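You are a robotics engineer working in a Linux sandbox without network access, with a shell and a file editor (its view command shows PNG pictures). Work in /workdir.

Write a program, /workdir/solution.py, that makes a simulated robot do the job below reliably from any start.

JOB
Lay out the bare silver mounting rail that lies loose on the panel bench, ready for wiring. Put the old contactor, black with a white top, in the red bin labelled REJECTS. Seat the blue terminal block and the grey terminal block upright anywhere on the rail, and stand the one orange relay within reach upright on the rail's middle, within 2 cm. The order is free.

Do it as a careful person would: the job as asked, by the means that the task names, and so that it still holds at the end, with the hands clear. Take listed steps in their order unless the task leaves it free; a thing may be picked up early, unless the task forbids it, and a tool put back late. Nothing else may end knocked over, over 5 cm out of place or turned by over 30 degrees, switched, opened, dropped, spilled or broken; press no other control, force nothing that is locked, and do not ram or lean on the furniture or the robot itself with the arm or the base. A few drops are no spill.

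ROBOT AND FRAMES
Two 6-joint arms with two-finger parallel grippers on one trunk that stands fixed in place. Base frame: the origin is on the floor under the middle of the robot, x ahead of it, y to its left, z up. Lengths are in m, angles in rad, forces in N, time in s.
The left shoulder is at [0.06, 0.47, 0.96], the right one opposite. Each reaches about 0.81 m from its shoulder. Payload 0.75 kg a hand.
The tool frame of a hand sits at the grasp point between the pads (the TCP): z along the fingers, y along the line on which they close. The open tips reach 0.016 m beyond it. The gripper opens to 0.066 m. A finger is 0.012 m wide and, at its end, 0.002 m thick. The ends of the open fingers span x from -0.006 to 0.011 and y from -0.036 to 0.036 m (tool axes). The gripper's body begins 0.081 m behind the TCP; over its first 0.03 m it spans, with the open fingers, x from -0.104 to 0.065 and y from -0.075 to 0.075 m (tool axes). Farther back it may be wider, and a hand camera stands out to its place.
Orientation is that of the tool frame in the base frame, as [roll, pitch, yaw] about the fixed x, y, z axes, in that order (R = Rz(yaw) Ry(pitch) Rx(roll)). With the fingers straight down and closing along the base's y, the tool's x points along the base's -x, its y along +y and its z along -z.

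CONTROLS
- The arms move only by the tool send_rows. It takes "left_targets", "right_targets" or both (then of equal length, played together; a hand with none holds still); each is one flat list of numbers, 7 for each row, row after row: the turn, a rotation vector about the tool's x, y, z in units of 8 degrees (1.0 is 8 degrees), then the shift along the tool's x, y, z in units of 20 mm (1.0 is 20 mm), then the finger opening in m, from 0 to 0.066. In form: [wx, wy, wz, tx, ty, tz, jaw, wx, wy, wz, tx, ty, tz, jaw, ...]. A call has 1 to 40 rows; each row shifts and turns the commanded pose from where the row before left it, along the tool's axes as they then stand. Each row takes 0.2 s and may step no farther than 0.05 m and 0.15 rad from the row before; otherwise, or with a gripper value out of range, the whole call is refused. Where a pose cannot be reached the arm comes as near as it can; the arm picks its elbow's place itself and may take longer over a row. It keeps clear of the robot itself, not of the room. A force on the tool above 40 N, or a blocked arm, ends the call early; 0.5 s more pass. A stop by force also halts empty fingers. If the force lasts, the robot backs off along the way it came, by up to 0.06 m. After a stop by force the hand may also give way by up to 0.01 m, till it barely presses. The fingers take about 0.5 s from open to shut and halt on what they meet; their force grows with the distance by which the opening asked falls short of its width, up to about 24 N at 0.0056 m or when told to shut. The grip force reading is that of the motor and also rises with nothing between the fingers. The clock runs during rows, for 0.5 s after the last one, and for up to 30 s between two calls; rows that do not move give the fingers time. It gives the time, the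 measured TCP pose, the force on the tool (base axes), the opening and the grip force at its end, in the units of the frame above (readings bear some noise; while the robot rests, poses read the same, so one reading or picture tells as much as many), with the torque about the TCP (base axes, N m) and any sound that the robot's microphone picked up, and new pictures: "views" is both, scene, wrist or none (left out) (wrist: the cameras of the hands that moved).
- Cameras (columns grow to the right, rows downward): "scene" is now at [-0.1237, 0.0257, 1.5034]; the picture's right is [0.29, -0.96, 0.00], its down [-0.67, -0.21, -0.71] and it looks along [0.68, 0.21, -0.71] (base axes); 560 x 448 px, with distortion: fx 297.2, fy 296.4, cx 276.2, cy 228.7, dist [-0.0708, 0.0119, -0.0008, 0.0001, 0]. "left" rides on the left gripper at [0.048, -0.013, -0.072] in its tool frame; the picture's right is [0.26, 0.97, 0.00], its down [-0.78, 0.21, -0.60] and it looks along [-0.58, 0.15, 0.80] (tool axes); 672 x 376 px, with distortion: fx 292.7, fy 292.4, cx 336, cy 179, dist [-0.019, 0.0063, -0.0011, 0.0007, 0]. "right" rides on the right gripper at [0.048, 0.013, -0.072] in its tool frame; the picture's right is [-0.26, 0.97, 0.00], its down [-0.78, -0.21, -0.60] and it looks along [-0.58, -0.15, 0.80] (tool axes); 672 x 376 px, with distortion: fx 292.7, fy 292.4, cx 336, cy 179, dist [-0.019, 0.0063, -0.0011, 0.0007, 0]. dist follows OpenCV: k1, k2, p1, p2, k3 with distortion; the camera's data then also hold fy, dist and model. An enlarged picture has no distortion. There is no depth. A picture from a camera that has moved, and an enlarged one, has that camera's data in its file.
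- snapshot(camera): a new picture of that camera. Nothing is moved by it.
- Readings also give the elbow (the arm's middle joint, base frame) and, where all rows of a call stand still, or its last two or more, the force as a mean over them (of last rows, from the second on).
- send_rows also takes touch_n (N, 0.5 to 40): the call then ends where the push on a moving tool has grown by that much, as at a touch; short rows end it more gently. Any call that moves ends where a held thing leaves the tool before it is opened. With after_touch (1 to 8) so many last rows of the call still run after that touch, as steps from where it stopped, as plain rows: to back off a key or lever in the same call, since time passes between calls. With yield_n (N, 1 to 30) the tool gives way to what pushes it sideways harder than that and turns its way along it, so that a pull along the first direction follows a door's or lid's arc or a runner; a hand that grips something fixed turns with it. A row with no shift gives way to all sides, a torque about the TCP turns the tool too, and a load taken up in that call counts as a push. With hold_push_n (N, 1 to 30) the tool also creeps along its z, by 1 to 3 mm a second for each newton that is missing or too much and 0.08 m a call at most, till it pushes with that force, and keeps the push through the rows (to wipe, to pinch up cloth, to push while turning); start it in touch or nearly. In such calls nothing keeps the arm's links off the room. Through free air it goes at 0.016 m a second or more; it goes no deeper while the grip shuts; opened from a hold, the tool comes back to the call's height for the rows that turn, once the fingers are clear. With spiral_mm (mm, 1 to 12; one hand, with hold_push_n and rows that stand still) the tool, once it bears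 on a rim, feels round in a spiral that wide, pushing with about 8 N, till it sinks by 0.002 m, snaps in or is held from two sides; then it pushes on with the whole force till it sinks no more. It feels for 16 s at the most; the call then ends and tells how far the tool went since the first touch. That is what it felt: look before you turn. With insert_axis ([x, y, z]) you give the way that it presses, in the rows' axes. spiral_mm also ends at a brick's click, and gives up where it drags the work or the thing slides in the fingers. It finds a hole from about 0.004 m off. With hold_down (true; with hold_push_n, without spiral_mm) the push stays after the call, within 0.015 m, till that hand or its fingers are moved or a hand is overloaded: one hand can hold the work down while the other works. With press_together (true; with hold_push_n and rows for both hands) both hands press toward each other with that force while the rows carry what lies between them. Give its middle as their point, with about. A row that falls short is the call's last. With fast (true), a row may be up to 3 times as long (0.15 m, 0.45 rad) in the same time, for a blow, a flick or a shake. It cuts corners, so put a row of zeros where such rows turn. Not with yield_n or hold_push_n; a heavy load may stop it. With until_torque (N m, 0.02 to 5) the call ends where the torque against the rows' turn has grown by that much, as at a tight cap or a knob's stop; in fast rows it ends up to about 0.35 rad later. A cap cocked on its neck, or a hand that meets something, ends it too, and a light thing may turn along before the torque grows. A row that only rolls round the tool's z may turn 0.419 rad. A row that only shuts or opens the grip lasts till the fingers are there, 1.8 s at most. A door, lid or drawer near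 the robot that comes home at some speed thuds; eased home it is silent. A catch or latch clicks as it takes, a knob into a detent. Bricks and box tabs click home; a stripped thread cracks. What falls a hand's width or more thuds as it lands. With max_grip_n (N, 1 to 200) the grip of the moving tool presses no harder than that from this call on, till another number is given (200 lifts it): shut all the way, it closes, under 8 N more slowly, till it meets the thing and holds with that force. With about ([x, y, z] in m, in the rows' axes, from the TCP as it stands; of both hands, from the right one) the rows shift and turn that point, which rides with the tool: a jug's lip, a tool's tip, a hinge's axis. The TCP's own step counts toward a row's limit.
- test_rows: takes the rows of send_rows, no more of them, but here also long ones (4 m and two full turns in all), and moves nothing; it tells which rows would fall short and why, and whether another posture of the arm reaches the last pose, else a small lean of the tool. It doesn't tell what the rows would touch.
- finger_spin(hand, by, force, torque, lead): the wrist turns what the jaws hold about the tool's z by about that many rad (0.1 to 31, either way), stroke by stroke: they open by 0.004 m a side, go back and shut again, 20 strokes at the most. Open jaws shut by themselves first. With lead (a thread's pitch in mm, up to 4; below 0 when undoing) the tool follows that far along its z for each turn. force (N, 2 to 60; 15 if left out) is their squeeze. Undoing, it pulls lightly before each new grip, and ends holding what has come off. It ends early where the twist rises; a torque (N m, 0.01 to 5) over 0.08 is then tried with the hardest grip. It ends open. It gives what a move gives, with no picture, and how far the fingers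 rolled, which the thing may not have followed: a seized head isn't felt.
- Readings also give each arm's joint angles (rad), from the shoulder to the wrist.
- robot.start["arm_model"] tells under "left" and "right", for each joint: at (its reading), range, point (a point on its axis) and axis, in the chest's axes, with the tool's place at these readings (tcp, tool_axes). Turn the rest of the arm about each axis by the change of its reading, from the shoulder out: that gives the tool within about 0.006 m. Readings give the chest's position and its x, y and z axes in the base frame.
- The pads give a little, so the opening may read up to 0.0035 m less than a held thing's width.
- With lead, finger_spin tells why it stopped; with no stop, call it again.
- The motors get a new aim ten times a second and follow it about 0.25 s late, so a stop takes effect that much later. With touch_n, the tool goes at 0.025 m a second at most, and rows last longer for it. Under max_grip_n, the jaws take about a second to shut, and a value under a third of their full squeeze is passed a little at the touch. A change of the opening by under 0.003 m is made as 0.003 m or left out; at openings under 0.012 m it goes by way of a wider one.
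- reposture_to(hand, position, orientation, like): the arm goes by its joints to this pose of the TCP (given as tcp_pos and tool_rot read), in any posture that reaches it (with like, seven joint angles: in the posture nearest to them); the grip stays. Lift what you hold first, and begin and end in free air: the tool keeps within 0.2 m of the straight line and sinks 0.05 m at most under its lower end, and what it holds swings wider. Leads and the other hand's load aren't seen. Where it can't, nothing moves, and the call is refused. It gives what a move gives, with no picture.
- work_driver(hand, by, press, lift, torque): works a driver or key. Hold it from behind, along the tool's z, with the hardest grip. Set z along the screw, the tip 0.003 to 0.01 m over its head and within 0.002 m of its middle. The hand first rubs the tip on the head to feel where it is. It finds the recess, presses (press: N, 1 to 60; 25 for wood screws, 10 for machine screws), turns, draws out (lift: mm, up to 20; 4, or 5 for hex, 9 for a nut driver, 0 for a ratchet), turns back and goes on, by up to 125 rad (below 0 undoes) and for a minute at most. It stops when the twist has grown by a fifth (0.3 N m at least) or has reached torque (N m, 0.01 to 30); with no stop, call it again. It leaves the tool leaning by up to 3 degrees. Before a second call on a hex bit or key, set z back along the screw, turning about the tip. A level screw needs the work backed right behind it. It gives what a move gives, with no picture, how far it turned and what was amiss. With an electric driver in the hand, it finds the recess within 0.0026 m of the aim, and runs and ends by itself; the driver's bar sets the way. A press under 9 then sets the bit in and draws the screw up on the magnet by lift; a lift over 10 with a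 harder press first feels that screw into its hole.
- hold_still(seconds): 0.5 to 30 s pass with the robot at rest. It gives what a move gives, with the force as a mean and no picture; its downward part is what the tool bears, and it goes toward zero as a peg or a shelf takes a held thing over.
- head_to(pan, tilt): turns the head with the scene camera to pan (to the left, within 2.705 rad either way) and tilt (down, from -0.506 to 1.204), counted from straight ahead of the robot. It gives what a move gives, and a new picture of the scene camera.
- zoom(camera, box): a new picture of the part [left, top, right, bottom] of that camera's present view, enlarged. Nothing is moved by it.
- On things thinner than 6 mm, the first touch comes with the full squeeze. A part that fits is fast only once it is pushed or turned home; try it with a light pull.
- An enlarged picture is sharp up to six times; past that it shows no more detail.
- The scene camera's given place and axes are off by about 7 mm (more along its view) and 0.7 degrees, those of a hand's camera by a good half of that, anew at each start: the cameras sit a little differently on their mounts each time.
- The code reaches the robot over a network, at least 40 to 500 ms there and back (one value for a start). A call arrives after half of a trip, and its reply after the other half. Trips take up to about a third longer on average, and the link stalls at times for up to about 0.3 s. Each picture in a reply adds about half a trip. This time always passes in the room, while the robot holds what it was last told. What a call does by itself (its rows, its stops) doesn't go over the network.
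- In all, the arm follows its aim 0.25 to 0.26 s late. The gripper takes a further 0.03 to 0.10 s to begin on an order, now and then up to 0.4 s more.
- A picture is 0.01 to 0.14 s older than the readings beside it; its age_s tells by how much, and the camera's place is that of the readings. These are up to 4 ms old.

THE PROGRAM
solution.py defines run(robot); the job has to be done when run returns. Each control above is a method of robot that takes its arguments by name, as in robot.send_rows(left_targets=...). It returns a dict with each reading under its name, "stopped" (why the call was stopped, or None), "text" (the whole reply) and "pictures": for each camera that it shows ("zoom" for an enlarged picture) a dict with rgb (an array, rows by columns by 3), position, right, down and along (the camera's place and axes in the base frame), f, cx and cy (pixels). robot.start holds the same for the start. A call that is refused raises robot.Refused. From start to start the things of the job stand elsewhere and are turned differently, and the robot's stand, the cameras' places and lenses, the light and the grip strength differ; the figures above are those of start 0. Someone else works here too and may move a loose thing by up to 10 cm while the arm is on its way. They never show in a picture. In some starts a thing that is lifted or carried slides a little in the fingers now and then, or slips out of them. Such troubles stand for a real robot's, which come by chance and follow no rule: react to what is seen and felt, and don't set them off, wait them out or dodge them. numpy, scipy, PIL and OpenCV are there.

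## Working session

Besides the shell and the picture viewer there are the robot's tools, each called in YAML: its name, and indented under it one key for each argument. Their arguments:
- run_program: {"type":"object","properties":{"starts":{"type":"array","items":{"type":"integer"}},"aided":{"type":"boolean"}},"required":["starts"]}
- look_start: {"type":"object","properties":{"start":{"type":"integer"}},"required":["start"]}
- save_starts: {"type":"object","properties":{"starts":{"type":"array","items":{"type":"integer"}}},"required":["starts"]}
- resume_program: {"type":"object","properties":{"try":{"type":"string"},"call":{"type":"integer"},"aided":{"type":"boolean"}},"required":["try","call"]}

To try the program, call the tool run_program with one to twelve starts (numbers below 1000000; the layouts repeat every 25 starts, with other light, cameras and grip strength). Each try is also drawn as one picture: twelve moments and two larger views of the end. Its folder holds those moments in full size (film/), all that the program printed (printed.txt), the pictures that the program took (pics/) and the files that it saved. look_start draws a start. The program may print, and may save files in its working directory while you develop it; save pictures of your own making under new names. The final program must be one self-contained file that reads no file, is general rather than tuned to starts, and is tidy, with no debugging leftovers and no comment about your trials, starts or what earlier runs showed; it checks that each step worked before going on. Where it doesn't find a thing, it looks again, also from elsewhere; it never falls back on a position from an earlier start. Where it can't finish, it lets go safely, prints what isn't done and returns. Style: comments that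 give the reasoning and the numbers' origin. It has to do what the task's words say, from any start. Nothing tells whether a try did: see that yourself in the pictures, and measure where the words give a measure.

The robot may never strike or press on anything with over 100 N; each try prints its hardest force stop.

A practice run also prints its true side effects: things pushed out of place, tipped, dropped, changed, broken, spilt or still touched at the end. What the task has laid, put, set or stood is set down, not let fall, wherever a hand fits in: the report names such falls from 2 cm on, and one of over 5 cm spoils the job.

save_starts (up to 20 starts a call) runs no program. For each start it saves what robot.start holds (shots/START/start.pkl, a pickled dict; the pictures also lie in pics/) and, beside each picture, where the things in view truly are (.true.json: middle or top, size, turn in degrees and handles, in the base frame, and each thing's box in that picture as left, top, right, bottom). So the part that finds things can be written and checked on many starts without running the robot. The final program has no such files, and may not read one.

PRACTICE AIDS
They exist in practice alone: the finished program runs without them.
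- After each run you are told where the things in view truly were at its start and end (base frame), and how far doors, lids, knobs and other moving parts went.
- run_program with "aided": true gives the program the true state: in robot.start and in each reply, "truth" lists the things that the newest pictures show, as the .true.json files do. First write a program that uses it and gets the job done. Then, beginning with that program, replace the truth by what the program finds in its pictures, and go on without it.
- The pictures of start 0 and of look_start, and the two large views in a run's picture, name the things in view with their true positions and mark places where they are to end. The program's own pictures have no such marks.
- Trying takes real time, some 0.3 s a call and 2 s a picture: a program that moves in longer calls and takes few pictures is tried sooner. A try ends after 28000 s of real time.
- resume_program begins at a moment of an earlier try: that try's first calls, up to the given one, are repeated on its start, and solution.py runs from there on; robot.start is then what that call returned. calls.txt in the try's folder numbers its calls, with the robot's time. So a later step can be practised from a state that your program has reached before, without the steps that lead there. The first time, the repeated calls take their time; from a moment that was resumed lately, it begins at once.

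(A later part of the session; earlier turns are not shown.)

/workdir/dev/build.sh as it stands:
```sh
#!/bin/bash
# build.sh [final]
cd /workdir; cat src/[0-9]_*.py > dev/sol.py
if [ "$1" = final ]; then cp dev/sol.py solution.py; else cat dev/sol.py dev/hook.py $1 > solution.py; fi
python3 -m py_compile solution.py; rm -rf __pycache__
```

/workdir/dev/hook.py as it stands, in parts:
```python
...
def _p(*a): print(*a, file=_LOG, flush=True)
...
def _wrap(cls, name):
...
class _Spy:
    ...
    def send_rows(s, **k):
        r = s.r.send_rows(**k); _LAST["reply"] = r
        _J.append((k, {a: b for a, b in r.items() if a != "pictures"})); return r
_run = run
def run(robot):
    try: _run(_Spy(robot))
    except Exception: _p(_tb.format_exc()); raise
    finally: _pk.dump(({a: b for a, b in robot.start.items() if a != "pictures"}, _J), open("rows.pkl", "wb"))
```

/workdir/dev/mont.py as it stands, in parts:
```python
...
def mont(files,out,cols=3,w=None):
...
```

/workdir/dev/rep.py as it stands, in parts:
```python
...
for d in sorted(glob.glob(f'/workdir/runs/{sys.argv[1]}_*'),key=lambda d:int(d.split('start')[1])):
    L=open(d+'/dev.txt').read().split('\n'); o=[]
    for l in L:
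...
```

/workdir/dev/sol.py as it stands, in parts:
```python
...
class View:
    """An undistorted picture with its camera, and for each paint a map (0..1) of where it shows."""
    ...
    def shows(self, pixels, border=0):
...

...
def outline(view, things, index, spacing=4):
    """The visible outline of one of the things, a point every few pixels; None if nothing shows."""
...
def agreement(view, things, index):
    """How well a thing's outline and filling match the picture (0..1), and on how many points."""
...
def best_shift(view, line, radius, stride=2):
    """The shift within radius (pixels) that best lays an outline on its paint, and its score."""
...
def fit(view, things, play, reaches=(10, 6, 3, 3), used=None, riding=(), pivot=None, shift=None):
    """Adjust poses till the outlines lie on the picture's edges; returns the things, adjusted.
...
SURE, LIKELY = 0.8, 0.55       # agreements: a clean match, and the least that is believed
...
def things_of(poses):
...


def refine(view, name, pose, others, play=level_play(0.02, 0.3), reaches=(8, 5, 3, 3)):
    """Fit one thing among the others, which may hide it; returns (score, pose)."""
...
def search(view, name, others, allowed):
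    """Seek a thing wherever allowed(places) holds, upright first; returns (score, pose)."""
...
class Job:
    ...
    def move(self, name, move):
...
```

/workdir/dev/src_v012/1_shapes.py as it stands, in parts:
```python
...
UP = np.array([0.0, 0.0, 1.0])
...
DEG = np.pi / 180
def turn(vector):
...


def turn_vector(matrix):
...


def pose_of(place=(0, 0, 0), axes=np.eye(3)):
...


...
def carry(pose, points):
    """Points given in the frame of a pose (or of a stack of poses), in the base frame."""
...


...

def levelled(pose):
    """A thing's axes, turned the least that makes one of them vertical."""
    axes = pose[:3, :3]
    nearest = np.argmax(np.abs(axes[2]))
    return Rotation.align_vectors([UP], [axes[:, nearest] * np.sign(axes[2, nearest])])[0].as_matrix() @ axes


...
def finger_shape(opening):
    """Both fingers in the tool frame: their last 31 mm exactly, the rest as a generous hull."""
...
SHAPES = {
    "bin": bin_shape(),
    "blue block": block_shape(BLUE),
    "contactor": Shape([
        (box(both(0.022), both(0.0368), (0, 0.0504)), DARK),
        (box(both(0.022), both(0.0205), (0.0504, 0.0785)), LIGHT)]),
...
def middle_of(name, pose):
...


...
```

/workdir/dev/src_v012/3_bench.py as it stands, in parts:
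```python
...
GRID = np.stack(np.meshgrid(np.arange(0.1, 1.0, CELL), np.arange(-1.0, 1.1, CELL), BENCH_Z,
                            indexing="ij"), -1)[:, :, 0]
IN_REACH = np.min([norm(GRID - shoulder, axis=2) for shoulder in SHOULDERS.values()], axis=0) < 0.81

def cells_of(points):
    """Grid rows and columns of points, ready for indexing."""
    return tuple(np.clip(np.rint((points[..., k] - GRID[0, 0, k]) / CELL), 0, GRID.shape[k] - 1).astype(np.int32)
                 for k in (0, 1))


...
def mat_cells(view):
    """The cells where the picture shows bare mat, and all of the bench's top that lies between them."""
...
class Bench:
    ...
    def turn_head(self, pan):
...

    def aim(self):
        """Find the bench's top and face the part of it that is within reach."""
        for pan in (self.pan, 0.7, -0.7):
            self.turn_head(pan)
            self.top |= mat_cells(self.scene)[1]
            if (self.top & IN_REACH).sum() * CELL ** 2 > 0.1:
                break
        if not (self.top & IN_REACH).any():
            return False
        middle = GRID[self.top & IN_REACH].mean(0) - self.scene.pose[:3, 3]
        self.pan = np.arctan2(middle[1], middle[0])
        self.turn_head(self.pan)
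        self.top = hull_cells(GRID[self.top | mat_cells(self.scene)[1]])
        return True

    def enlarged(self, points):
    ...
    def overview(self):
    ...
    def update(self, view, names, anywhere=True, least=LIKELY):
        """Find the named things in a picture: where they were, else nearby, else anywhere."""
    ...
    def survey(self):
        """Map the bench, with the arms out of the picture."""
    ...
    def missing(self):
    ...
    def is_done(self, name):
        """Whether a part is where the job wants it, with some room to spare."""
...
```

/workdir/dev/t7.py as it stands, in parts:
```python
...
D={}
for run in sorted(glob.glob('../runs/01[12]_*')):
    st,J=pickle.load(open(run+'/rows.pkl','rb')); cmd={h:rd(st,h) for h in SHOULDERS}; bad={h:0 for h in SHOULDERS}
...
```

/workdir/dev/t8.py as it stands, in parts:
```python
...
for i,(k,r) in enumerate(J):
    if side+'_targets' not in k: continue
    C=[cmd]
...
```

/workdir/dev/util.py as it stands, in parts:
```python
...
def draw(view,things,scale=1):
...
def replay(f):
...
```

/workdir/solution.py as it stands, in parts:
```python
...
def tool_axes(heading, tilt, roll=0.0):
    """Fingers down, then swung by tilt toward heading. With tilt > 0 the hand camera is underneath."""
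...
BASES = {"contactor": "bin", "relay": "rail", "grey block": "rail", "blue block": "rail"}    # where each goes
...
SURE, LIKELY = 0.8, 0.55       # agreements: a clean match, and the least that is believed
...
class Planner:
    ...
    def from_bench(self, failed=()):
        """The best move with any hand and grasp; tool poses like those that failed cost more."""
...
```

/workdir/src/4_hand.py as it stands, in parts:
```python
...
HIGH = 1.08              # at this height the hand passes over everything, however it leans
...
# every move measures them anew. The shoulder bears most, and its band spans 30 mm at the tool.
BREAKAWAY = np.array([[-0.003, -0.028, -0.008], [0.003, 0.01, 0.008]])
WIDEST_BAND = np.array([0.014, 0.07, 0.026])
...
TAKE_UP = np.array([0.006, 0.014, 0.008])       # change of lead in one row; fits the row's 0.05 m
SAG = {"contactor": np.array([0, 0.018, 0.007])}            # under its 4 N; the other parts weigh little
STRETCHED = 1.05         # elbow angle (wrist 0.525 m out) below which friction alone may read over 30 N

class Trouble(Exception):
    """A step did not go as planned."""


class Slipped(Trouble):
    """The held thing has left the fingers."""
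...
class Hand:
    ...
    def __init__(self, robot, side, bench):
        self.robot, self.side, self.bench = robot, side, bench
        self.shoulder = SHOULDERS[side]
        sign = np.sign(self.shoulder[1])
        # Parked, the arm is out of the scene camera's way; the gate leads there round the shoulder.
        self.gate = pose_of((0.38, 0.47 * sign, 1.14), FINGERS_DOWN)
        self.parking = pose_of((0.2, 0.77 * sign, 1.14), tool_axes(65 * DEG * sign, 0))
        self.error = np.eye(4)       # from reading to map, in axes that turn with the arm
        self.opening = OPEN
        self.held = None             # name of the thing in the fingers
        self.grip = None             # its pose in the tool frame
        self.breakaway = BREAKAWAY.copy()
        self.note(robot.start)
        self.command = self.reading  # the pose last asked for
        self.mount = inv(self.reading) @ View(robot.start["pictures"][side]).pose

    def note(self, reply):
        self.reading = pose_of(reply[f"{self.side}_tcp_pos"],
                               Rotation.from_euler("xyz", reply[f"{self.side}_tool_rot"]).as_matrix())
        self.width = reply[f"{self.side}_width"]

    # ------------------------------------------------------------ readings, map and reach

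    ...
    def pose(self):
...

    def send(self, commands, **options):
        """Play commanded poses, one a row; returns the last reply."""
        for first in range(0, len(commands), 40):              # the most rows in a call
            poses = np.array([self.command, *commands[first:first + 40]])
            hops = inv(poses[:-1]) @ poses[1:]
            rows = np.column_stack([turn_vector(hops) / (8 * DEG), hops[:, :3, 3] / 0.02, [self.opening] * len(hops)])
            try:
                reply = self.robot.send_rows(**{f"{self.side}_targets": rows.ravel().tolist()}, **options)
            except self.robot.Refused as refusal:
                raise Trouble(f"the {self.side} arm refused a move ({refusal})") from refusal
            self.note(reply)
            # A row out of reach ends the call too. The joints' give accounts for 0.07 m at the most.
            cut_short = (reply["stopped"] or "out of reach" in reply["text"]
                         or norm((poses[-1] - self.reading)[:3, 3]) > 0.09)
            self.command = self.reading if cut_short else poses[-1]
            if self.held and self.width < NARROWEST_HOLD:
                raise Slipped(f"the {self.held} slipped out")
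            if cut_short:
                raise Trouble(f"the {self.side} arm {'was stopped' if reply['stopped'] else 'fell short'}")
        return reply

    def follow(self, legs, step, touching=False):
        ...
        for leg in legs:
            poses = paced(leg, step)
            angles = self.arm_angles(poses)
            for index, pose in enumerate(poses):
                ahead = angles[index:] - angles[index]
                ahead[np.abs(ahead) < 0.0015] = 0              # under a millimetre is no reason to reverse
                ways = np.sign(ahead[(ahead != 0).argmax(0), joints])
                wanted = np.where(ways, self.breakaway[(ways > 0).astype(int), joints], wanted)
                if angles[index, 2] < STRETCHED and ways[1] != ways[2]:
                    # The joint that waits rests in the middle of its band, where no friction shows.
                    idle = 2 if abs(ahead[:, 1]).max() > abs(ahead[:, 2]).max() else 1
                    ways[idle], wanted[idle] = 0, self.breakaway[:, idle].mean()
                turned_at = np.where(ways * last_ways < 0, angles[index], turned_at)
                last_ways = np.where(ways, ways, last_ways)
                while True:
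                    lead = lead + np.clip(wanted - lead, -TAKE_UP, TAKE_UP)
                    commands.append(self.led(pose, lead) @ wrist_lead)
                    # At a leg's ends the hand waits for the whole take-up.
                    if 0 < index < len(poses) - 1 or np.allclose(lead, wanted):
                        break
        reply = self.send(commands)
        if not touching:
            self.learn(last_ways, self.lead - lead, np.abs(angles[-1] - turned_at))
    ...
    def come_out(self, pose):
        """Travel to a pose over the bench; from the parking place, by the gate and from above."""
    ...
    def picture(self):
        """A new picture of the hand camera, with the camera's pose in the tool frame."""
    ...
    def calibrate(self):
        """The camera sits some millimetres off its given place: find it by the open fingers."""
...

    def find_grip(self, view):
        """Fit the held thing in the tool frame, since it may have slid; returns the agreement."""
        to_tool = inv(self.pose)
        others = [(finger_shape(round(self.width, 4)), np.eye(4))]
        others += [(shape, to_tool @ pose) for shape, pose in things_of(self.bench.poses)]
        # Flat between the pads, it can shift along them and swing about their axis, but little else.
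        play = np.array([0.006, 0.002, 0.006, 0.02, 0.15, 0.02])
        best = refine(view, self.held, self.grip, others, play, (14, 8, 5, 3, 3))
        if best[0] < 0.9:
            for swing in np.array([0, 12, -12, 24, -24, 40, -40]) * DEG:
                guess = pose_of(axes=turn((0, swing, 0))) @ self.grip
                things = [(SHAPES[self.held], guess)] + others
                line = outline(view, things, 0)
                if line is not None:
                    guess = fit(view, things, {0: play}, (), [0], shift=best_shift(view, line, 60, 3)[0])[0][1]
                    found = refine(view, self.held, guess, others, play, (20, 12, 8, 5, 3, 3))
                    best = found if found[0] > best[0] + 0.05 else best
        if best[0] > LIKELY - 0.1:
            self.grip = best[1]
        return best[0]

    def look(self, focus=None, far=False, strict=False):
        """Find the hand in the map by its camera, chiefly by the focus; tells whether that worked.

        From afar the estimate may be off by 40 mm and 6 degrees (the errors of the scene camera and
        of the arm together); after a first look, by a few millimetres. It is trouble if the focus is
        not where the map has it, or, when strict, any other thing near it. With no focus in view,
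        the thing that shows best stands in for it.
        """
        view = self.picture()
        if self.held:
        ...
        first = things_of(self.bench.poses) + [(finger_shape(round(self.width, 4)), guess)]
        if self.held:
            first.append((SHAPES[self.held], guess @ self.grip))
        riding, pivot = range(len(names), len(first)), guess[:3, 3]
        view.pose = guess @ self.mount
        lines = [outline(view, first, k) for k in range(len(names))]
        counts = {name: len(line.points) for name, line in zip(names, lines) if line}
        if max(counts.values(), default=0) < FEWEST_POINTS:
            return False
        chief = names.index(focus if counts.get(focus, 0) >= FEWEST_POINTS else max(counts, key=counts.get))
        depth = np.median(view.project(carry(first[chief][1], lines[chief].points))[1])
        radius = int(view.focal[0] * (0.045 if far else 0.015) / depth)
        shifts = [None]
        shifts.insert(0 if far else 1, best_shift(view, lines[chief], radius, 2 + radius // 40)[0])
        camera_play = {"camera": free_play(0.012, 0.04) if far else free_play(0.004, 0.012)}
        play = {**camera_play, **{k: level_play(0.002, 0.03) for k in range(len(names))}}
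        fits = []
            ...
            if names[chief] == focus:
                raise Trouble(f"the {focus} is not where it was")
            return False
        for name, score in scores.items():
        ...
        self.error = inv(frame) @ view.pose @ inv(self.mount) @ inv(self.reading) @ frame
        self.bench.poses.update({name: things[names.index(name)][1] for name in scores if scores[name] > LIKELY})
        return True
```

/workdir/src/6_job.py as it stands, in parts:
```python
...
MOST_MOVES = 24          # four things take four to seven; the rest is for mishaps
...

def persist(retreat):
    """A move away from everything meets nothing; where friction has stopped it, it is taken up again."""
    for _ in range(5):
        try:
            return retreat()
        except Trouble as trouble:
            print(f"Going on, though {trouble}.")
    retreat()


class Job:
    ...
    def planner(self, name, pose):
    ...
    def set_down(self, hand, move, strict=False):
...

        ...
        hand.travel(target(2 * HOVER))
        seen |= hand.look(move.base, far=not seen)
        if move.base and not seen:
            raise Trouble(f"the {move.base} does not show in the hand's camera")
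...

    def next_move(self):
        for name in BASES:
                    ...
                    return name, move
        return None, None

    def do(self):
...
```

```bash
cd /workdir; python3 - <<'E'
p='src/4_hand.py'; s=open(p).read()
s=s.replace('''                if angles[index, 2] < STRETCHED and ways[1] != ways[2]:
                    # The joint that waits rests in the middle of its band, where no friction shows.
                    idle = 2 if abs(ahead[:, 1]).max() > abs(ahead[:, 2]).max() else 1
                    ways[idle], wanted[idle] = 0, self.breakaway[:, idle].mean()
''','''                if angles[index, 2] < STRETCHED and ways[1] != ways[2]:
                    # The joint that waits leans the same way as the other, which makes the force read
                    # least: the elbow fully, the shoulder not so far that it would move.
                    idle, busy = (2, 1) if abs(ahead[:, 1]).max() > abs(ahead[:, 2]).max() else (1, 2)
                    ways[idle] = 0
                    wanted[idle] = np.interp(ways[busy] * (1 if idle == 2 else 0.5), (-1, 1), self.breakaway[:, idle])
''')
s=s.replace('''BREAKAWAY = np.array([[-0.003, -0.028, -0.008], [0.003, 0.01, 0.008]])''','''BREAKAWAY = np.array([[-0.003, -0.04, -0.014], [0.003, 0.0, 0.004]])''')
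s=s.replace('''SAG = {"contactor": np.array([0, 0.018, 0.007])} ''','''SAG = {"contactor": np.array([0, 0.02, 0.008])}  ''')
s=s.replace('''        self.command = self.reading  # the pose last asked for
''','''        self.command = None          # the pose last asked for, once it is known
''')
s=s.replace('''        self.width = reply[f"{self.side}_width"]
''','''        self.width = reply[f"{self.side}_width"]
        self.joints = reply[f"{self.side}_joint angles"]
''')
s=s.replace('''    def send(self, commands, **options):
        """Play commanded poses, one a row; returns the last reply."""
''','''    def anchor(self):
        """Rows count from the commanded pose, which no reading tells. So command the pose that is read."""
        self.command = self.reading
        try:
            self.note(self.robot.reposture_to(
                hand=self.side, position=self.reading[:3, 3].tolist(), like=list(self.joints),
                orientation=Rotation.from_matrix(self.reading[:3, :3]).as_euler("xyz").tolist()))
        except self.robot.Refused:
            pass               # the two differ by the joints' give only, which the moves learn

    def send(self, commands, **options):
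        """Play commanded poses, one a row; returns the last reply."""
''')
s=s.replace('''            self.command = self.reading if cut_short else poses[-1]
''','''            self.command = poses[-1]
            if cut_short:
                self.anchor()
''')
s=s.replace('''        self.note(robot.start)
        self.command = None          # the pose last asked for, once it is known
        self.mount = inv(self.reading) @ View(robot.start["pictures"][side]).pose
''','''        self.note(robot.start)
        self.mount = inv(self.reading) @ View(robot.start["pictures"][side]).pose
        self.anchor()
''')
open(p,'w').write(s)
E
grep -n "def __init__(self, robot, side" -A18 src/4_hand.py; cd dev; python3 - <<'E'
from mont import mont
import inspect; print(inspect.getsource(mont))
E
ls ../runs/012_start120/v0{21,37,40,45}*
```

```text
91:    def __init__(self, robot, side, bench):
92-        self.robot, self.side, self.bench = robot, side, bench
93-        self.shoulder = SHOULDERS[side]
94-        sign = np.sign(self.shoulder[1])
95-        # Parked, the arm is out of the scene camera's way; the gate leads there round the shoulder.
96-        self.gate = pose_of((0.38, 0.47 * sign, 1.14), FINGERS_DOWN)
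97-        self.parking = pose_of((0.2, 0.77 * sign, 1.14), tool_axes(65 * DEG * sign, 0))
98-        self.error = np.eye(4)       # from reading to map, in axes that turn with the arm
99-        self.opening = OPEN
100-        self.held = None             # name of the thing in the fingers
101-        self.grip = None             # its pose in the tool frame
102-        self.breakaway = BREAKAWAY.copy()
103-        self.note(robot.start)
104-        self.mount = inv(self.reading) @ View(robot.start["pictures"][side]).pose
105-        self.anchor()
106-
107-    def note(self, reply):
108-        self.reading = pose_of(reply[f"{self.side}_tcp_pos"],
109-                               Rotation.from_euler("xyz", reply[f"{self.side}_tool_rot"]).as_matrix())
def mont(files,out,cols=3,w=None):
    ims=[cv2.imread(f) if isinstance(f,str) else f for f in files]
    if w: ims=[cv2.resize(i,(w,int(i.shape[0]*w/i.shape[1])),interpolation=cv2.INTER_AREA) for i in ims]
    H=max(i.shape[0] for i in ims);W=max(i.shape[1] for i in ims)
    R=(len(ims)+cols-1)//cols
    o=np.zeros((R*H,cols*W,3),np.uint8)
    for k,i in enumerate(ims):
        o[k//cols*H:k//cols*H+i.shape[0],k%cols*W:k%cols*W+i.shape[1]]=i
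        if isinstance(files[k],str): cv2.putText(o,files[k].split('/')[-1][:-4],(k%cols*W+3,k//cols*H+14),0,0.5,(0,0,255),1)
    cv2.imwrite(out,o)

../runs/012_start120/v021_look.jpg
../runs/012_start120/v037_look.jpg
../runs/012_start120/v040_look.jpg
../runs/012_start120/v045_look.jpg
```

```bash
cd /workdir/dev; python3 - <<'E'
from mont import mont
mont([f'../runs/012_start120/v0{n}_look.jpg' for n in (21,37,40,45)],'a.png',cols=2)
E
```

```text
(no output)
```

View /workdir/dev/a.png

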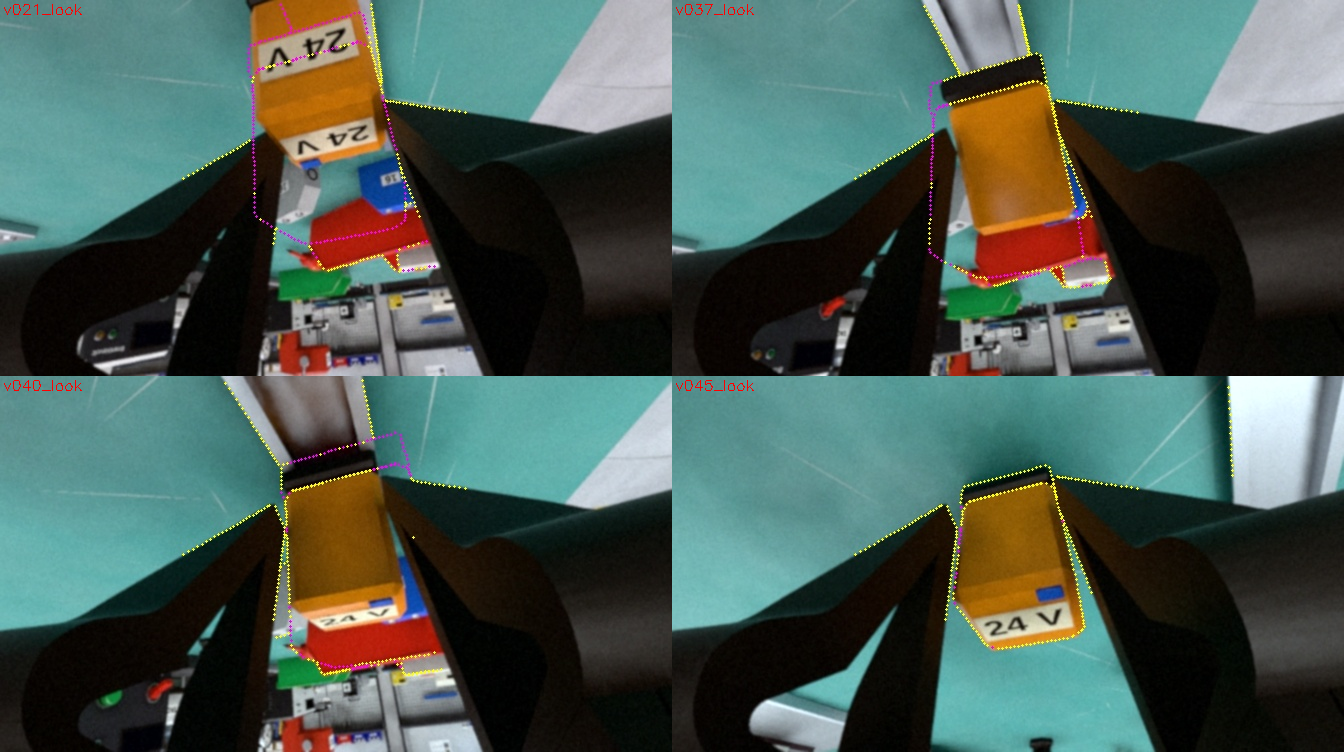

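```bash
cd /workdir; python3 - <<'E'
p='src/1_shapes.py'; s=open(p).read()
s=s.replace('''def levelled(pose):
    """A thing's axes, turned the least that makes one of them vertical."""
    axes = pose[:3, :3]
    nearest = np.argmax(np.abs(axes[2]))
    return Rotation.align_vectors([UP], [axes[:, nearest] * np.sign(axes[2, nearest])])[0].as_matrix() @ axes
''','''def levelled(pose, up=UP):
    """A thing's axes, turned the least that makes one of them parallel to up."""
    axes = pose[:3, :3]
    nearest = max([*axes.T, *-axes.T], key=lambda axis: axis @ up)
    return Rotation.align_vectors([up], [nearest])[0].as_matrix() @ axes
''')
open(p,'w').write(s)
p='src/4_hand.py'; s=open(p).read()
a=s.index('    def find_grip(self'); b=s.index('    def look(self')
s=s[:a]+'''    def find_grip(self, view):
        """Fit the held thing in the tool frame, since it may have slid; returns the agreement."""
        shape, to_tool = SHAPES[self.held], inv(self.pose)
        others = [(finger_shape(round(self.width, 4)), np.eye(4))]
        others += [(other, to_tool @ pose) for other, pose in things_of(self.bench.poses)]
        # Flat between the pads, it can shift along them and swing about their axis, but little else.
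        play = np.array([0.008, 0.001, 0.008, 0.02, 0.15, 0.02])
        middle, axes = middle_of(self.held, self.grip) * (1, 0, 1), levelled(self.grip, (0, 1, 0))
        flat = pose_of(middle - axes @ shape.middle, axes)
        best = refine(view, self.held, flat, others, play, (14, 8, 5, 3, 3))
        if best[0] < 0.9:
            # Try it swung, and nearer or farther; its shift across the picture is sought for each.
            away, guesses = (middle - view.pose[:3, 3]) * (1, 0, 1), []
            for swing in np.arange(-45, 46, 9) * DEG:
                for share in (-0.1, 0, 0.1, 0.2):
                    guess = pose_of(middle + share * away, turn((0, swing, 0))) @ pose_of(-middle) @ flat
                    line = outline(view, [(shape, guess)] + others[:1], 0)
                    if line is not None:
                        guesses.append((*best_shift(view, line, 80, 4), guess))
            for shift, _, guess in sorted(guesses, key=lambda guess: -guess[1])[:6]:
                guess = fit(view, [(shape, guess)] + others, {0: play}, (), [0], shift=shift)[0][1]
                found = refine(view, self.held, guess, others, play, (16, 10, 6, 3, 3))
                best = found if found[0] > best[0] + 0.03 else best
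        if best[0] > LIKELY - 0.1:
            self.grip = best[1]
        return best[0]

'''+s[b:]
open(p,'w').write(s)
E
dev/build.sh; cd dev; cat > t10.py <<'E'
from util import *
import re
rng=np.random.default_rng(0)
for n in (21,37,38,39,40,41,42,43):
    h,_,_=replay(f'../runs/012_start120/look{n:03d}.pkl'); g=h.grip; t=time.time(); s=h.find_grip(h.picture())
    print(n,round(s,2),(middle_of(h.held,h.grip))*1e3,np.degrees(turn_vector(h.grip@inv(g))),round(time.time()-t,1))
fs=[]
for d in sorted(glob.glob('../runs/01[12]_*')):
    for l in open(d+'/dev.txt'):
        m=re.search(r'look(\d+).*held(\S+)/',l)
        if m and float(m[2])>0.7: fs.append(f'{d}/look{int(m[1]):03d}.pkl')
print(len(fs)); res={}
for f in rng.permutation(fs)[:int(sys.argv[1])]:
    h,_,_=replay(f); v=h.picture(); s0=h.find_grip(v); g=h.grip
    down=-h.pose[2,:3]*(1,0,1); d=rng.uniform(0,0.022); sw=rng.uniform(-35,35)
    h.grip=pose_of(-d*down+rng.normal(0,.003,3)*(1,0,1),turn((0,sw*DEG,0)))@g
    s=h.find_grip(v); e=norm(carry(h.grip,SHAPES[h.held].corners)-carry(g,SHAPES[h.held].corners),axis=1).max()*1e3
    res.setdefault(h.held,[]).append(e)
    if e>4: print(f[-25:],h.held,f'{s0:.2f} {s:.2f} e{e:.0f} d{d*1e3:.0f} sw{sw:.0f}')
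for k,e in res.items(): print(k,len(e),np.percentile(e,[50,90]))
E
OMP_NUM_THREADS=1 python3 t10.py 100
```

```text
21 0.89 [17.8 -0.4 33.6] [ 0.7  1.3 -0. ] 0.5
37 0.95 [-11.7   0.1  26.7] [ 0.9 25.3 -0. ] 0.6
38 0.84 [-9.9 -0.  29. ] [ 1.7 29.3  0.5] 0.6
39 0.91 [-15.5   0.1  21.3] [1.1 2.4 1. ] 0.6
40 0.91 [-15.7   0.1  21. ] [ 1.  -5.3  0.8] 0.6
41 0.88 [-15.7   0.2  20.9] [ 0.7 -1.6  0.9] 0.6
42 0.92 [-17.3   0.4  17. ] [ 0.2 -0.6  0.2] 0.6
43 0.93 [-16.5   0.1  18.9] [-0.6  7.4  0. ] 0.5
193
/012_start111/look073.pkl grey block 0.95 0.65 e12 d2 sw26
/012_start120/look069.pkl grey block 0.79 0.80 e6 d17 sw-29
/012_start116/look033.pkl grey block 0.94 0.59 e33 d17 sw-1
/012_start107/look051.pkl grey block 0.93 0.71 e16 d15 sw23
/012_start114/look023.pkl grey block 0.85 0.70 e14 d6 sw-30
/012_start116/look035.pkl grey block 0.81 0.67 e22 d21 sw-27
/012_start114/look022.pkl grey block 0.83 0.65 e14 d14 sw20
s/011_start23/look008.pkl contactor 0.77 0.81 e5 d13 sw8
s/011_start23/look006.pkl contactor 0.80 0.78 e8 d11 sw-22
/012_start119/look022.pkl contactor 0.85 0.59 e91 d14 sw28
/012_start120/look070.pkl grey block 0.79 0.78 e7 d0 sw15
/012_start107/look023.pkl contactor 0.86 0.77 e10 d1 sw-22
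blue block 21 [0.2 1. ]
relay 36 [0.1 0.8]
grey block 22 [ 0.9 15.6]
contactor 21 [0.3 8.5]
```

```bash
cd /workdir/dev; python3 - <<'E'
from mont import mont
mont([f'../runs/{n}_look.jpg' for n in ('012_start116/v033','012_start107/v051','012_start114/v023','012_start119/v022','012_start107/v023','012_start120/v069')],'a.png',cols=3,w=480)
E
```

```text
(no output)
```

View /workdir/dev/a.png

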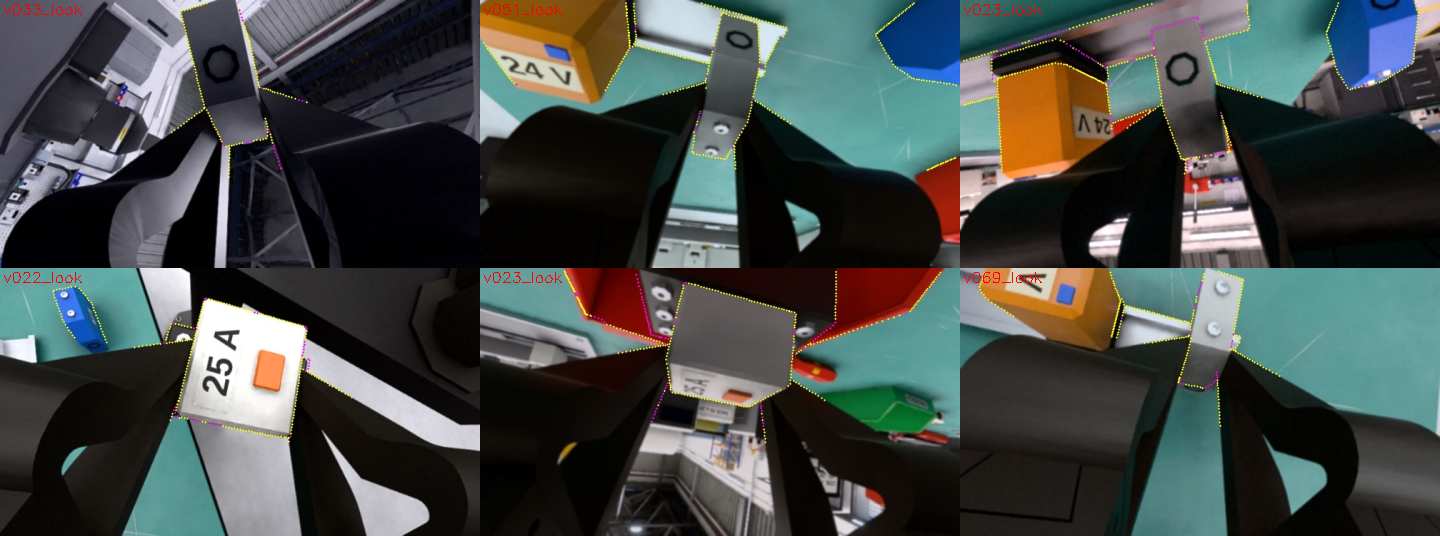

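```bash
cd /workdir/dev; cat > t11.py <<'E'
from util import *
import re
n=0
for d in sorted(glob.glob('../runs/01[12]_*')):
    for l in open(d+'/dev.txt'):
        m=re.search(r'look(\d+).*held(\S+)/',l)
        if m:
            f=f'{d}/look{int(m[1]):03d}.pkl'; h,_,_=replay(f); g=h.grip; s=h.find_grip(h.picture()); n+=1
            e=norm(carry(h.grip,SHAPES[h.held].corners)-carry(g,SHAPES[h.held].corners),axis=1).max()*1e3
            if e>4 or s<.7: print(f[-22:-4],h.held[:4],m[2],f'{s:.2f} e{e:.0f}',(middle_of(h.held,h.grip)-middle_of(h.held,g))*1e3,round(np.degrees(turn_vector(h.grip@inv(g))[1])))
print(n)
E
OMP_NUM_THREADS=1 python3 t11.py
```

```text
11_start12/look015 rela 0.93 0.93 e6 [ 0.8 -0.   6.2] -1
011_start5/look024 grey 0.90 0.91 e12 [ 6.8 -0.   8.7] -4
2_start107/look023 cont 0.81 0.86 e11 [2.6 0.3 4.2] -7
2_start107/look024 cont 0.78 0.81 e4 [-0.9  1.1  1.4] -2
2_start107/look030 rela 0.77 0.81 e7 [ 0.1 -0.2  1.6] -9
2_start107/look031 rela 0.85 0.88 e12 [-3.2  0.2 -0.5] -16
2_start107/look044 grey 0.83 0.69 e23 [-4.7  1.   5.2] 34
2_start107/look050 grey 0.94 0.95 e4 [0.7 0.1 3.2] 2
2_start111/look051 cont 0.51 0.78 e28 [-14.4  -0.1  23.3] -1
2_start111/look052 cont 0.56 0.74 e17 [-11.   -2.1  12.3] 1
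2_start111/look053 cont 0.72 0.73 e13 [-2.6 -1.2 10.3] 2
2_start115/look006 cont 0.79 0.83 e6 [-3.3 -0.   4.4] 0
2_start116/look033 grey 0.94 0.94 e5 [ 2.4 -0.3  0.5] 5
2_start120/look006 cont 0.88 0.88 e7 [3.3 0.1 5.4] 0
2_start120/look021 rela 0.10 0.89 e29 [13.4 -0.4 25.1] 1
2_start120/look027 rela 0.91 0.90 e4 [0.2 0.1 2.8] 2
2_start120/look037 rela 0.66 0.95 e37 [-6.9  0.8 22.6] 25
2_start120/look038 rela 0.54 0.84 e42 [-5.4  0.7 26. ] 29
2_start120/look039 rela 0.54 0.91 e22 [-10.7   0.7  17.6] 2
2_start120/look040 rela 0.64 0.91 e23 [-10.    0.7  16.5] -5
2_start120/look041 rela 0.71 0.88 e26 [-9.  -7.  22.7] -2
2_start120/look042 rela 0.60 0.92 e24 [-11.1  -5.6  19.6] -1
2_start120/look043 rela 0.55 0.93 e28 [-9.3 -5.5 21.8] 7
2_start120/look044 rela 0.56 0.94 e27 [-9.  -5.2 20.4] 8
2_start120/look045 rela 0.92 0.89 e21 [-9.8 -4.8 17.2] 0
2_start120/look068 grey 0.81 0.79 e4 [ 0.6 -0.6 -2. ] 5
2_start121/look006 cont 0.87 0.88 e7 [-2.6 -0.1  4.7] 2
203
```

```bash
cd /workdir/dev; grep -hE "look(23|24|30|31|32|43|44|45) " ../runs/012_start107/dev.txt | sed 's/dp.*fing/ /' | cut -c1-170; python3 - <<'E'
from util import *
ims=[]
for n in (44,23,30,31):
    h,_,_=replay(f'../runs/012_start107/look{n:03d}.pkl'); v=h.picture(); h.find_grip(v)
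    ims.append(draw(v,[(SHAPES[h.held],h.grip),(finger_shape(round(h.width,4)),np.eye(4))]))
mont(ims,'a.png',cols=2)
E
```

```text
  look23 bin far   0.78/58 held0.81/249 dgrip [-0.   0.2  6.3] [-1.1 -6.1 -0. ] low 35.8 lean 7.6
  look24 bin    0.85/58 held0.78/249 dgrip [-0.3  0.3  0.3] [-0.3 -0.3 -0.1] low 22.8 lean 1.1
  look30 rail far   0.97/53 held0.77/232 dgrip [ 7.1 -0.2 -4.5] [ 0.3 13.1  0.1] low 29.4 lean 10.2
  look31 rail    0.91/55 held0.85/218 dgrip [-7.   0.4  4.5] [ -0.6 -13.   -0.2] low 29.8 lean 12.6
  look32 rail    0.81/55 held0.89/219 dgrip [-0.   0.1 -0.1] [-0.2  0.1 -0.2] low 21.7 lean 0.7
  look43 None    0.92/58 held0.80/127 dgrip [-0.1  0.1  0.1] [-0.1  0.1 -0.1] low -1.7 lean 0.7
  look44 None    0.93/55 held0.83/129 dgrip [ 0.   0.2 -0.6] [-0.2  0.5  0. ] low -1.9 lean 0.3
```

View /workdir/dev/a.png

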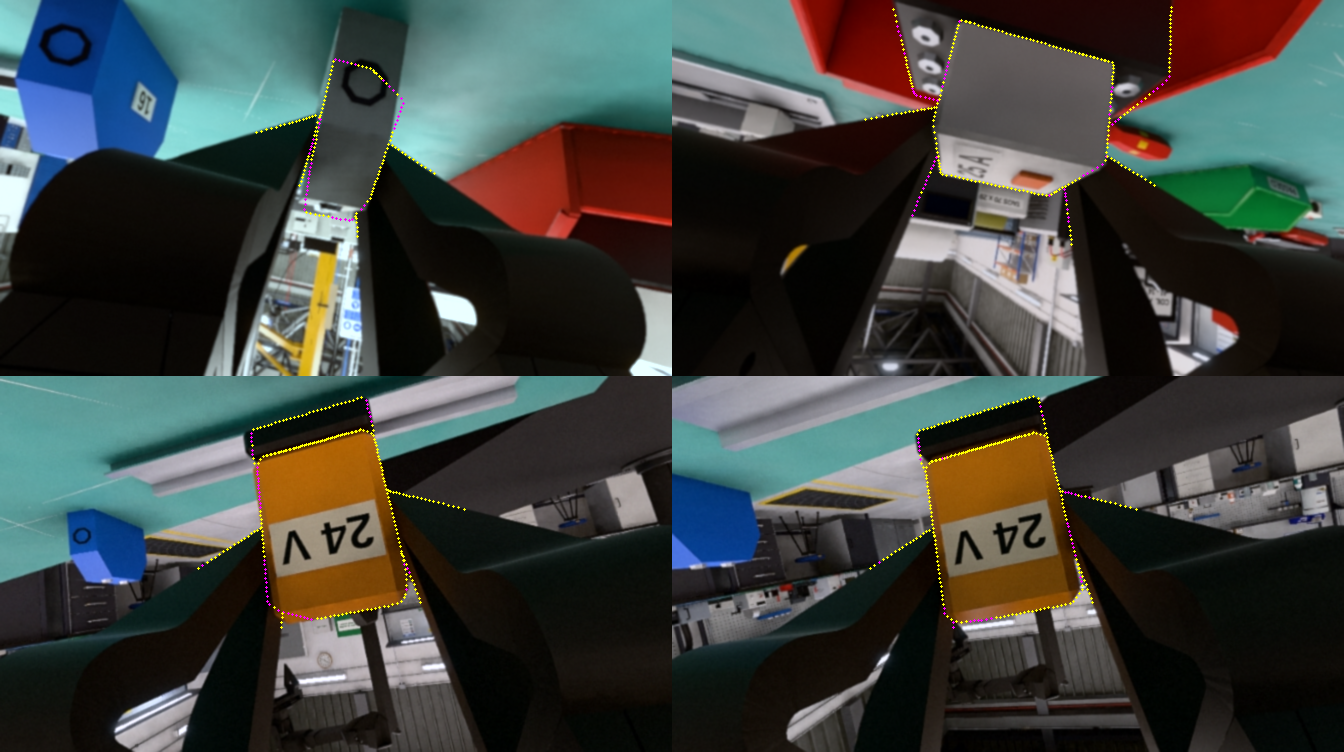

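```bash
cd /workdir; python3 - <<'E'
p='src/4_hand.py'; s=open(p).read()
a=s.index('        play = np.array([0.008, 0.001'); b=s.index('                    line = outline(view, [(shape, guess)] + others[:1]')
s=s[:a]+'''        play = np.array([0.006, 0.002, 0.006, 0.02, 0.15, 0.02])
        best = refine(view, self.held, self.grip, others, play, (14, 8, 5, 3, 3))
        if best[0] < 0.9:
            # Try it swung, and nearer or farther; its shift across the picture is sought for each.
            middle, axes = middle_of(self.held, self.grip) * (1, 0, 1), levelled(self.grip, (0, 1, 0))
            away, guesses = (middle - view.pose[:3, 3]) * (1, 0, 1), []
            for swing in np.arange(-45, 46, 9) * DEG:
                for share in (-0.1, 0, 0.1, 0.2):
                    guess = pose_of(middle + share * away, turn((0, swing, 0)) @ axes) @ pose_of(-shape.middle)
'''+s[b:]
open(p,'w').write(s)
E
dev/build.sh; cd dev; (OMP_NUM_THREADS=1 python3 t11.py > o1.txt &  OMP_NUM_THREADS=1 python3 t10.py 100 > o2.txt; wait); grep -v start120 o1.txt; tail -n +9 o2.txt
```

```text
11_start12/look015 rela 0.93 0.93 e6 [ 0.8 -0.1  6.1] -1
11_start23/look030 grey 0.80 0.83 e39 [-13.2  -6.4  15.7] 43
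011_start5/look024 grey 0.90 0.91 e12 [ 6.8 -0.   8.7] -4
2_start107/look023 cont 0.81 0.81 e9 [ 3.  -0.3  3.4] -6
2_start107/look030 rela 0.77 0.81 e6 [ 0.1 -0.2  1.6] -9
2_start107/look031 rela 0.85 0.89 e12 [-3.2  0.1 -0.4] -16
2_start107/look050 grey 0.94 0.94 e4 [0.7 0.1 3.2] 2
2_start111/look051 cont 0.51 0.76 e28 [-14.3  -0.1  23.2] -1
2_start111/look052 cont 0.56 0.75 e17 [-11.   -2.1  12.3] 1
2_start111/look053 cont 0.72 0.72 e12 [-2.6 -1.1 10.3] 2
2_start115/look006 cont 0.79 0.80 e5 [-3.4  0.   4. ] 0
2_start116/look033 grey 0.94 0.94 e5 [ 2.3 -0.3  0.5] 4
2_start121/look006 cont 0.87 0.87 e7 [-2.6  0.1  4.7] 2
203
193
/012_start116/look033.pkl grey block 0.94 0.61 e33 d17 sw-1
/012_start120/look008.pkl contactor 0.89 0.56 e13 d15 sw22
/012_start107/look051.pkl grey block 0.93 0.73 e50 d15 sw23
ns/011_start5/look006.pkl contactor 0.92 0.59 e11 d9 sw34
/012_start114/look023.pkl grey block 0.80 0.71 e14 d6 sw-30
/012_start116/look035.pkl grey block 0.82 0.62 e35 d21 sw-27
/012_start114/look022.pkl grey block 0.87 0.67 e25 d14 sw20
/012_start111/look081.pkl blue block 0.99 0.98 e5 d14 sw6
s/011_start23/look008.pkl contactor 0.85 0.76 e5 d13 sw8
/012_start119/look022.pkl contactor 0.86 0.59 e90 d14 sw28
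/012_start120/look070.pkl grey block 0.84 0.76 e10 d0 sw15
blue block 21 [0.3 1.1]
relay 36 [0.1 0.6]
grey block 22 [ 0.8 32.3]
contactor 21 [ 0.3 11.1]
```

```bash
cd /workdir; python3 - <<'E'
p='src/4_hand.py'; s=open(p).read()
s=s.replace('''                best = found if found[0] > best[0] + 0.03 else best
''','''                if found[0] > max(best[0], unmoved + 0.08) and abs(middle_of(self.held, found[1])[1]) < 0.003:
                    best = found
''')
s=s.replace('''        if best[0] < 0.9:
            # Try it swung''','''        unmoved = best[0]
        if unmoved < 0.88:
            # Try it swung''')
open(p,'w').write(s)
E
dev/build.sh; cd dev; (OMP_NUM_THREADS=1 python3 t11.py > o1.txt &  OMP_NUM_THREADS=1 python3 t10.py 100 > o2.txt; wait); cat o1.txt | cut -c1-40 | paste - - ; tail -n 4 o2.txt
```

```text
11_start12/look015 rela 0.93 0.93 e6 [ 0	011_start5/look024 grey 0.90 0.91 e12 [ 
2_start107/look023 cont 0.81 0.81 e9 [ 3	2_start107/look030 rela 0.77 0.81 e6 [ 0
2_start107/look031 rela 0.85 0.89 e12 [-	2_start107/look050 grey 0.94 0.94 e4 [0.
2_start111/look051 cont 0.51 0.76 e28 [-	2_start111/look052 cont 0.56 0.76 e18 [-
2_start111/look053 cont 0.72 0.72 e12 [-	2_start115/look006 cont 0.79 0.80 e5 [-3
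2_start116/look033 grey 0.94 0.94 e5 [ 2	2_start120/look006 cont 0.88 0.89 e7 [ 3
2_start120/look021 rela 0.10 0.90 e29 [1	2_start120/look027 rela 0.91 0.91 e4 [0.
2_start120/look037 rela 0.66 0.96 e37 [-	2_start120/look038 rela 0.54 0.83 e43 [-
2_start120/look039 rela 0.54 0.91 e22 [-	2_start120/look040 rela 0.64 0.92 e23 [-
2_start120/look041 rela 0.71 0.88 e26 [-	2_start120/look042 rela 0.60 0.93 e23 [-
2_start120/look043 rela 0.55 0.95 e29 [-	2_start120/look044 rela 0.56 0.96 e27 [-
2_start120/look045 rela 0.92 0.92 e21 [-	2_start121/look006 cont 0.87 0.87 e7 [-2
203	
blue block 21 [0.3 1. ]
relay 36 [0.1 0.5]
grey block 22 [ 1.2 32.3]
contactor 21 [ 0.5 11.1]
```

```bash
cd /workdir; python3 - <<'E'
p='src/6_job.py'; s=open(p).read()
s=s.replace('''        seen |= hand.look(move.base, far=not seen)
''','''        seen = hand.look(move.base, far=not seen) or seen
''')
a=s.index('    def next_move(self)')
s=s[:a]+'''    def look_around(self):
        """Seek what the survey has missed: with the head turned aside, then with each hand from above."""
        bench = self.bench
        for aside in (0.4, -0.4, 0):
            bench.turn_head(bench.pan + aside)
            bench.update(bench.overview(), bench.missing(), least=SURE)
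        for hand in self.hands:
            way = GRID[bench.top & IN_REACH].mean(0) - hand.shoulder
            place = (*(hand.shoulder + 0.4 * way / norm(way))[:2], HIGH)         # an easy reach
            for aside in np.array([-75, 0, 75]) * DEG:
                if bench.missing():
                    persist(lambda: hand.come_out(pose_of(place, tool_axes(np.arctan2(way[1], way[0]) + aside, 0))))
                    view = hand.look(far=True)
                    if view:
                        bench.update(view, bench.missing())
            persist(hand.park)

    def next_move(self):
        for name in BASES:
            if name in self.bench.poses and BASES[name] in self.bench.poses and not self.bench.is_done(name):
                move = self.planner(name, self.bench.poses[name]).from_bench(self.failed[name])
                if move.hand:
                    return name, move
        return None, None

    def do(self):
        for hand in self.hands:
            persist(hand.park)
            hand.calibrate()
        self.bench.aim()
        for moves_left in reversed(range(MOST_MOVES + 1)):
            self.bench.survey()
            if self.bench.missing():
                self.look_around()
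            name, move = self.next_move()
            if not name or not moves_left:
                break
            self.move(name, move)

    def report(self):
        undone = [name for name in BASES if not self.bench.is_done(name)]
        for name in self.bench.missing():
            print(f"The {name} was not found.")
        for name in undone:
            print(f"Not done: the {name} is not {'in' if BASES[name] == 'bin' else 'on'} the {BASES[name]}.")
        if not undone:
            print("Done: the contactor is in the bin, and the relay and both blocks stand on the rail.")


def run(robot):
    job = Job(robot)
    try:
        job.do()
    except (Trouble, robot.Refused) as trouble:
        print(f"Giving up, as {trouble}.")
    job.report()
'''
s=s.replace('''    """A move away from everything meets nothing; where friction has stopped it, it is taken up again."""
    for _ in range(5):
        try:
            return retreat()
        except Trouble as trouble:
            print(f"Going on, though {trouble}.")
    retreat()''','''    """A move well clear of everything meets nothing; where friction stops it, it is taken up again."""
    for _ in range(5):
        try:
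            return move()
        except Trouble as trouble:
            print(f"Going on, though {trouble}.")
    move()''').replace("def persist(retreat)","def persist(move)")
open(p,'w').write(s)
p='src/3_bench.py'; s=open(p).read()
s=s.replace('''            return False
        middle = GRID''','''            raise Trouble("the bench is not in sight")
        middle = GRID''').replace('''mat_cells(self.scene)[1]])
        return True
''','''mat_cells(self.scene)[1]])
''')
s=s.replace('''def cells_of(points):''','''class Trouble(Exception):
    """A step did not go as planned."""


def cells_of(points):''')
open(p,'w').write(s)
p='src/4_hand.py'; s=open(p).read()
s=s.replace('''class Trouble(Exception):
    """A step did not go as planned."""


''','')
s=s.replace('''by the focus; tells whether that worked.''','''by the focus; returns the view if that worked.''')
s=s.replace('''            return False
        chief =''','''            return None
        chief =''').replace('''is not where it was")
            return False''','''is not where it was")
            return None''').replace('''if scores[name] > LIKELY})
        return True''','''if scores[name] > LIKELY})
        return view''')
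open(p,'w').write(s)
p='dev/hook.py'; s=open(p).read()
s=s.replace("except Exception: _p(_tb.format_exc()); raise","except Exception: _p(_tb.format_exc()); __import__('sys').tracebacklimit = 0; raise")
s=s.replace('''_J = []''','''@_wrap(Job, "look_around")
def _(old, self):
    _p("AROUND", self.bench.missing()); old(self); _p(" still", self.bench.missing())
@_wrap(Hand, "anchor")
def _(old, self):
    r = self.reading; old(self); _p("    ANCHOR", (self.reading - r)[:3, 3] * 1e3, _LAST.get("reply", {}).get("stopped") or "")
_J = []''')
s=s.replace('''_J.append((k, {a: b for a, b in r.items() if a != "pictures"})); return r
''','''_J.append((k, {a: b for a, b in r.items() if a != "pictures"})); return r
    def reposture_to(s, **k):
        try: r = s.r.reposture_to(**k)
        except s.r.Refused as e: _p("    REFUSED", e); raise
        _J.append((k, {a: b for a, b in r.items() if a != "pictures"})); return r
''')
open(p,'w').write(s)
p='dev/t8.py'; s=open(p).read()
s=s.replace("    if side+'_targets' not in k: continue","    if k.get('hand')==side: cmd=pose_of(k['position'],Rotation.from_euler('xyz',k['orientation']).as_matrix()); prev=r\n    if side+'_targets' not in k: continue")
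open(p,'w').write(s)
E
dev/build.sh; python3 -m pyflakes solution.py 2>&1 | grep -v "redefinition of unused '_'" | head
```

```text
python3.13: No module named pyflakes
```

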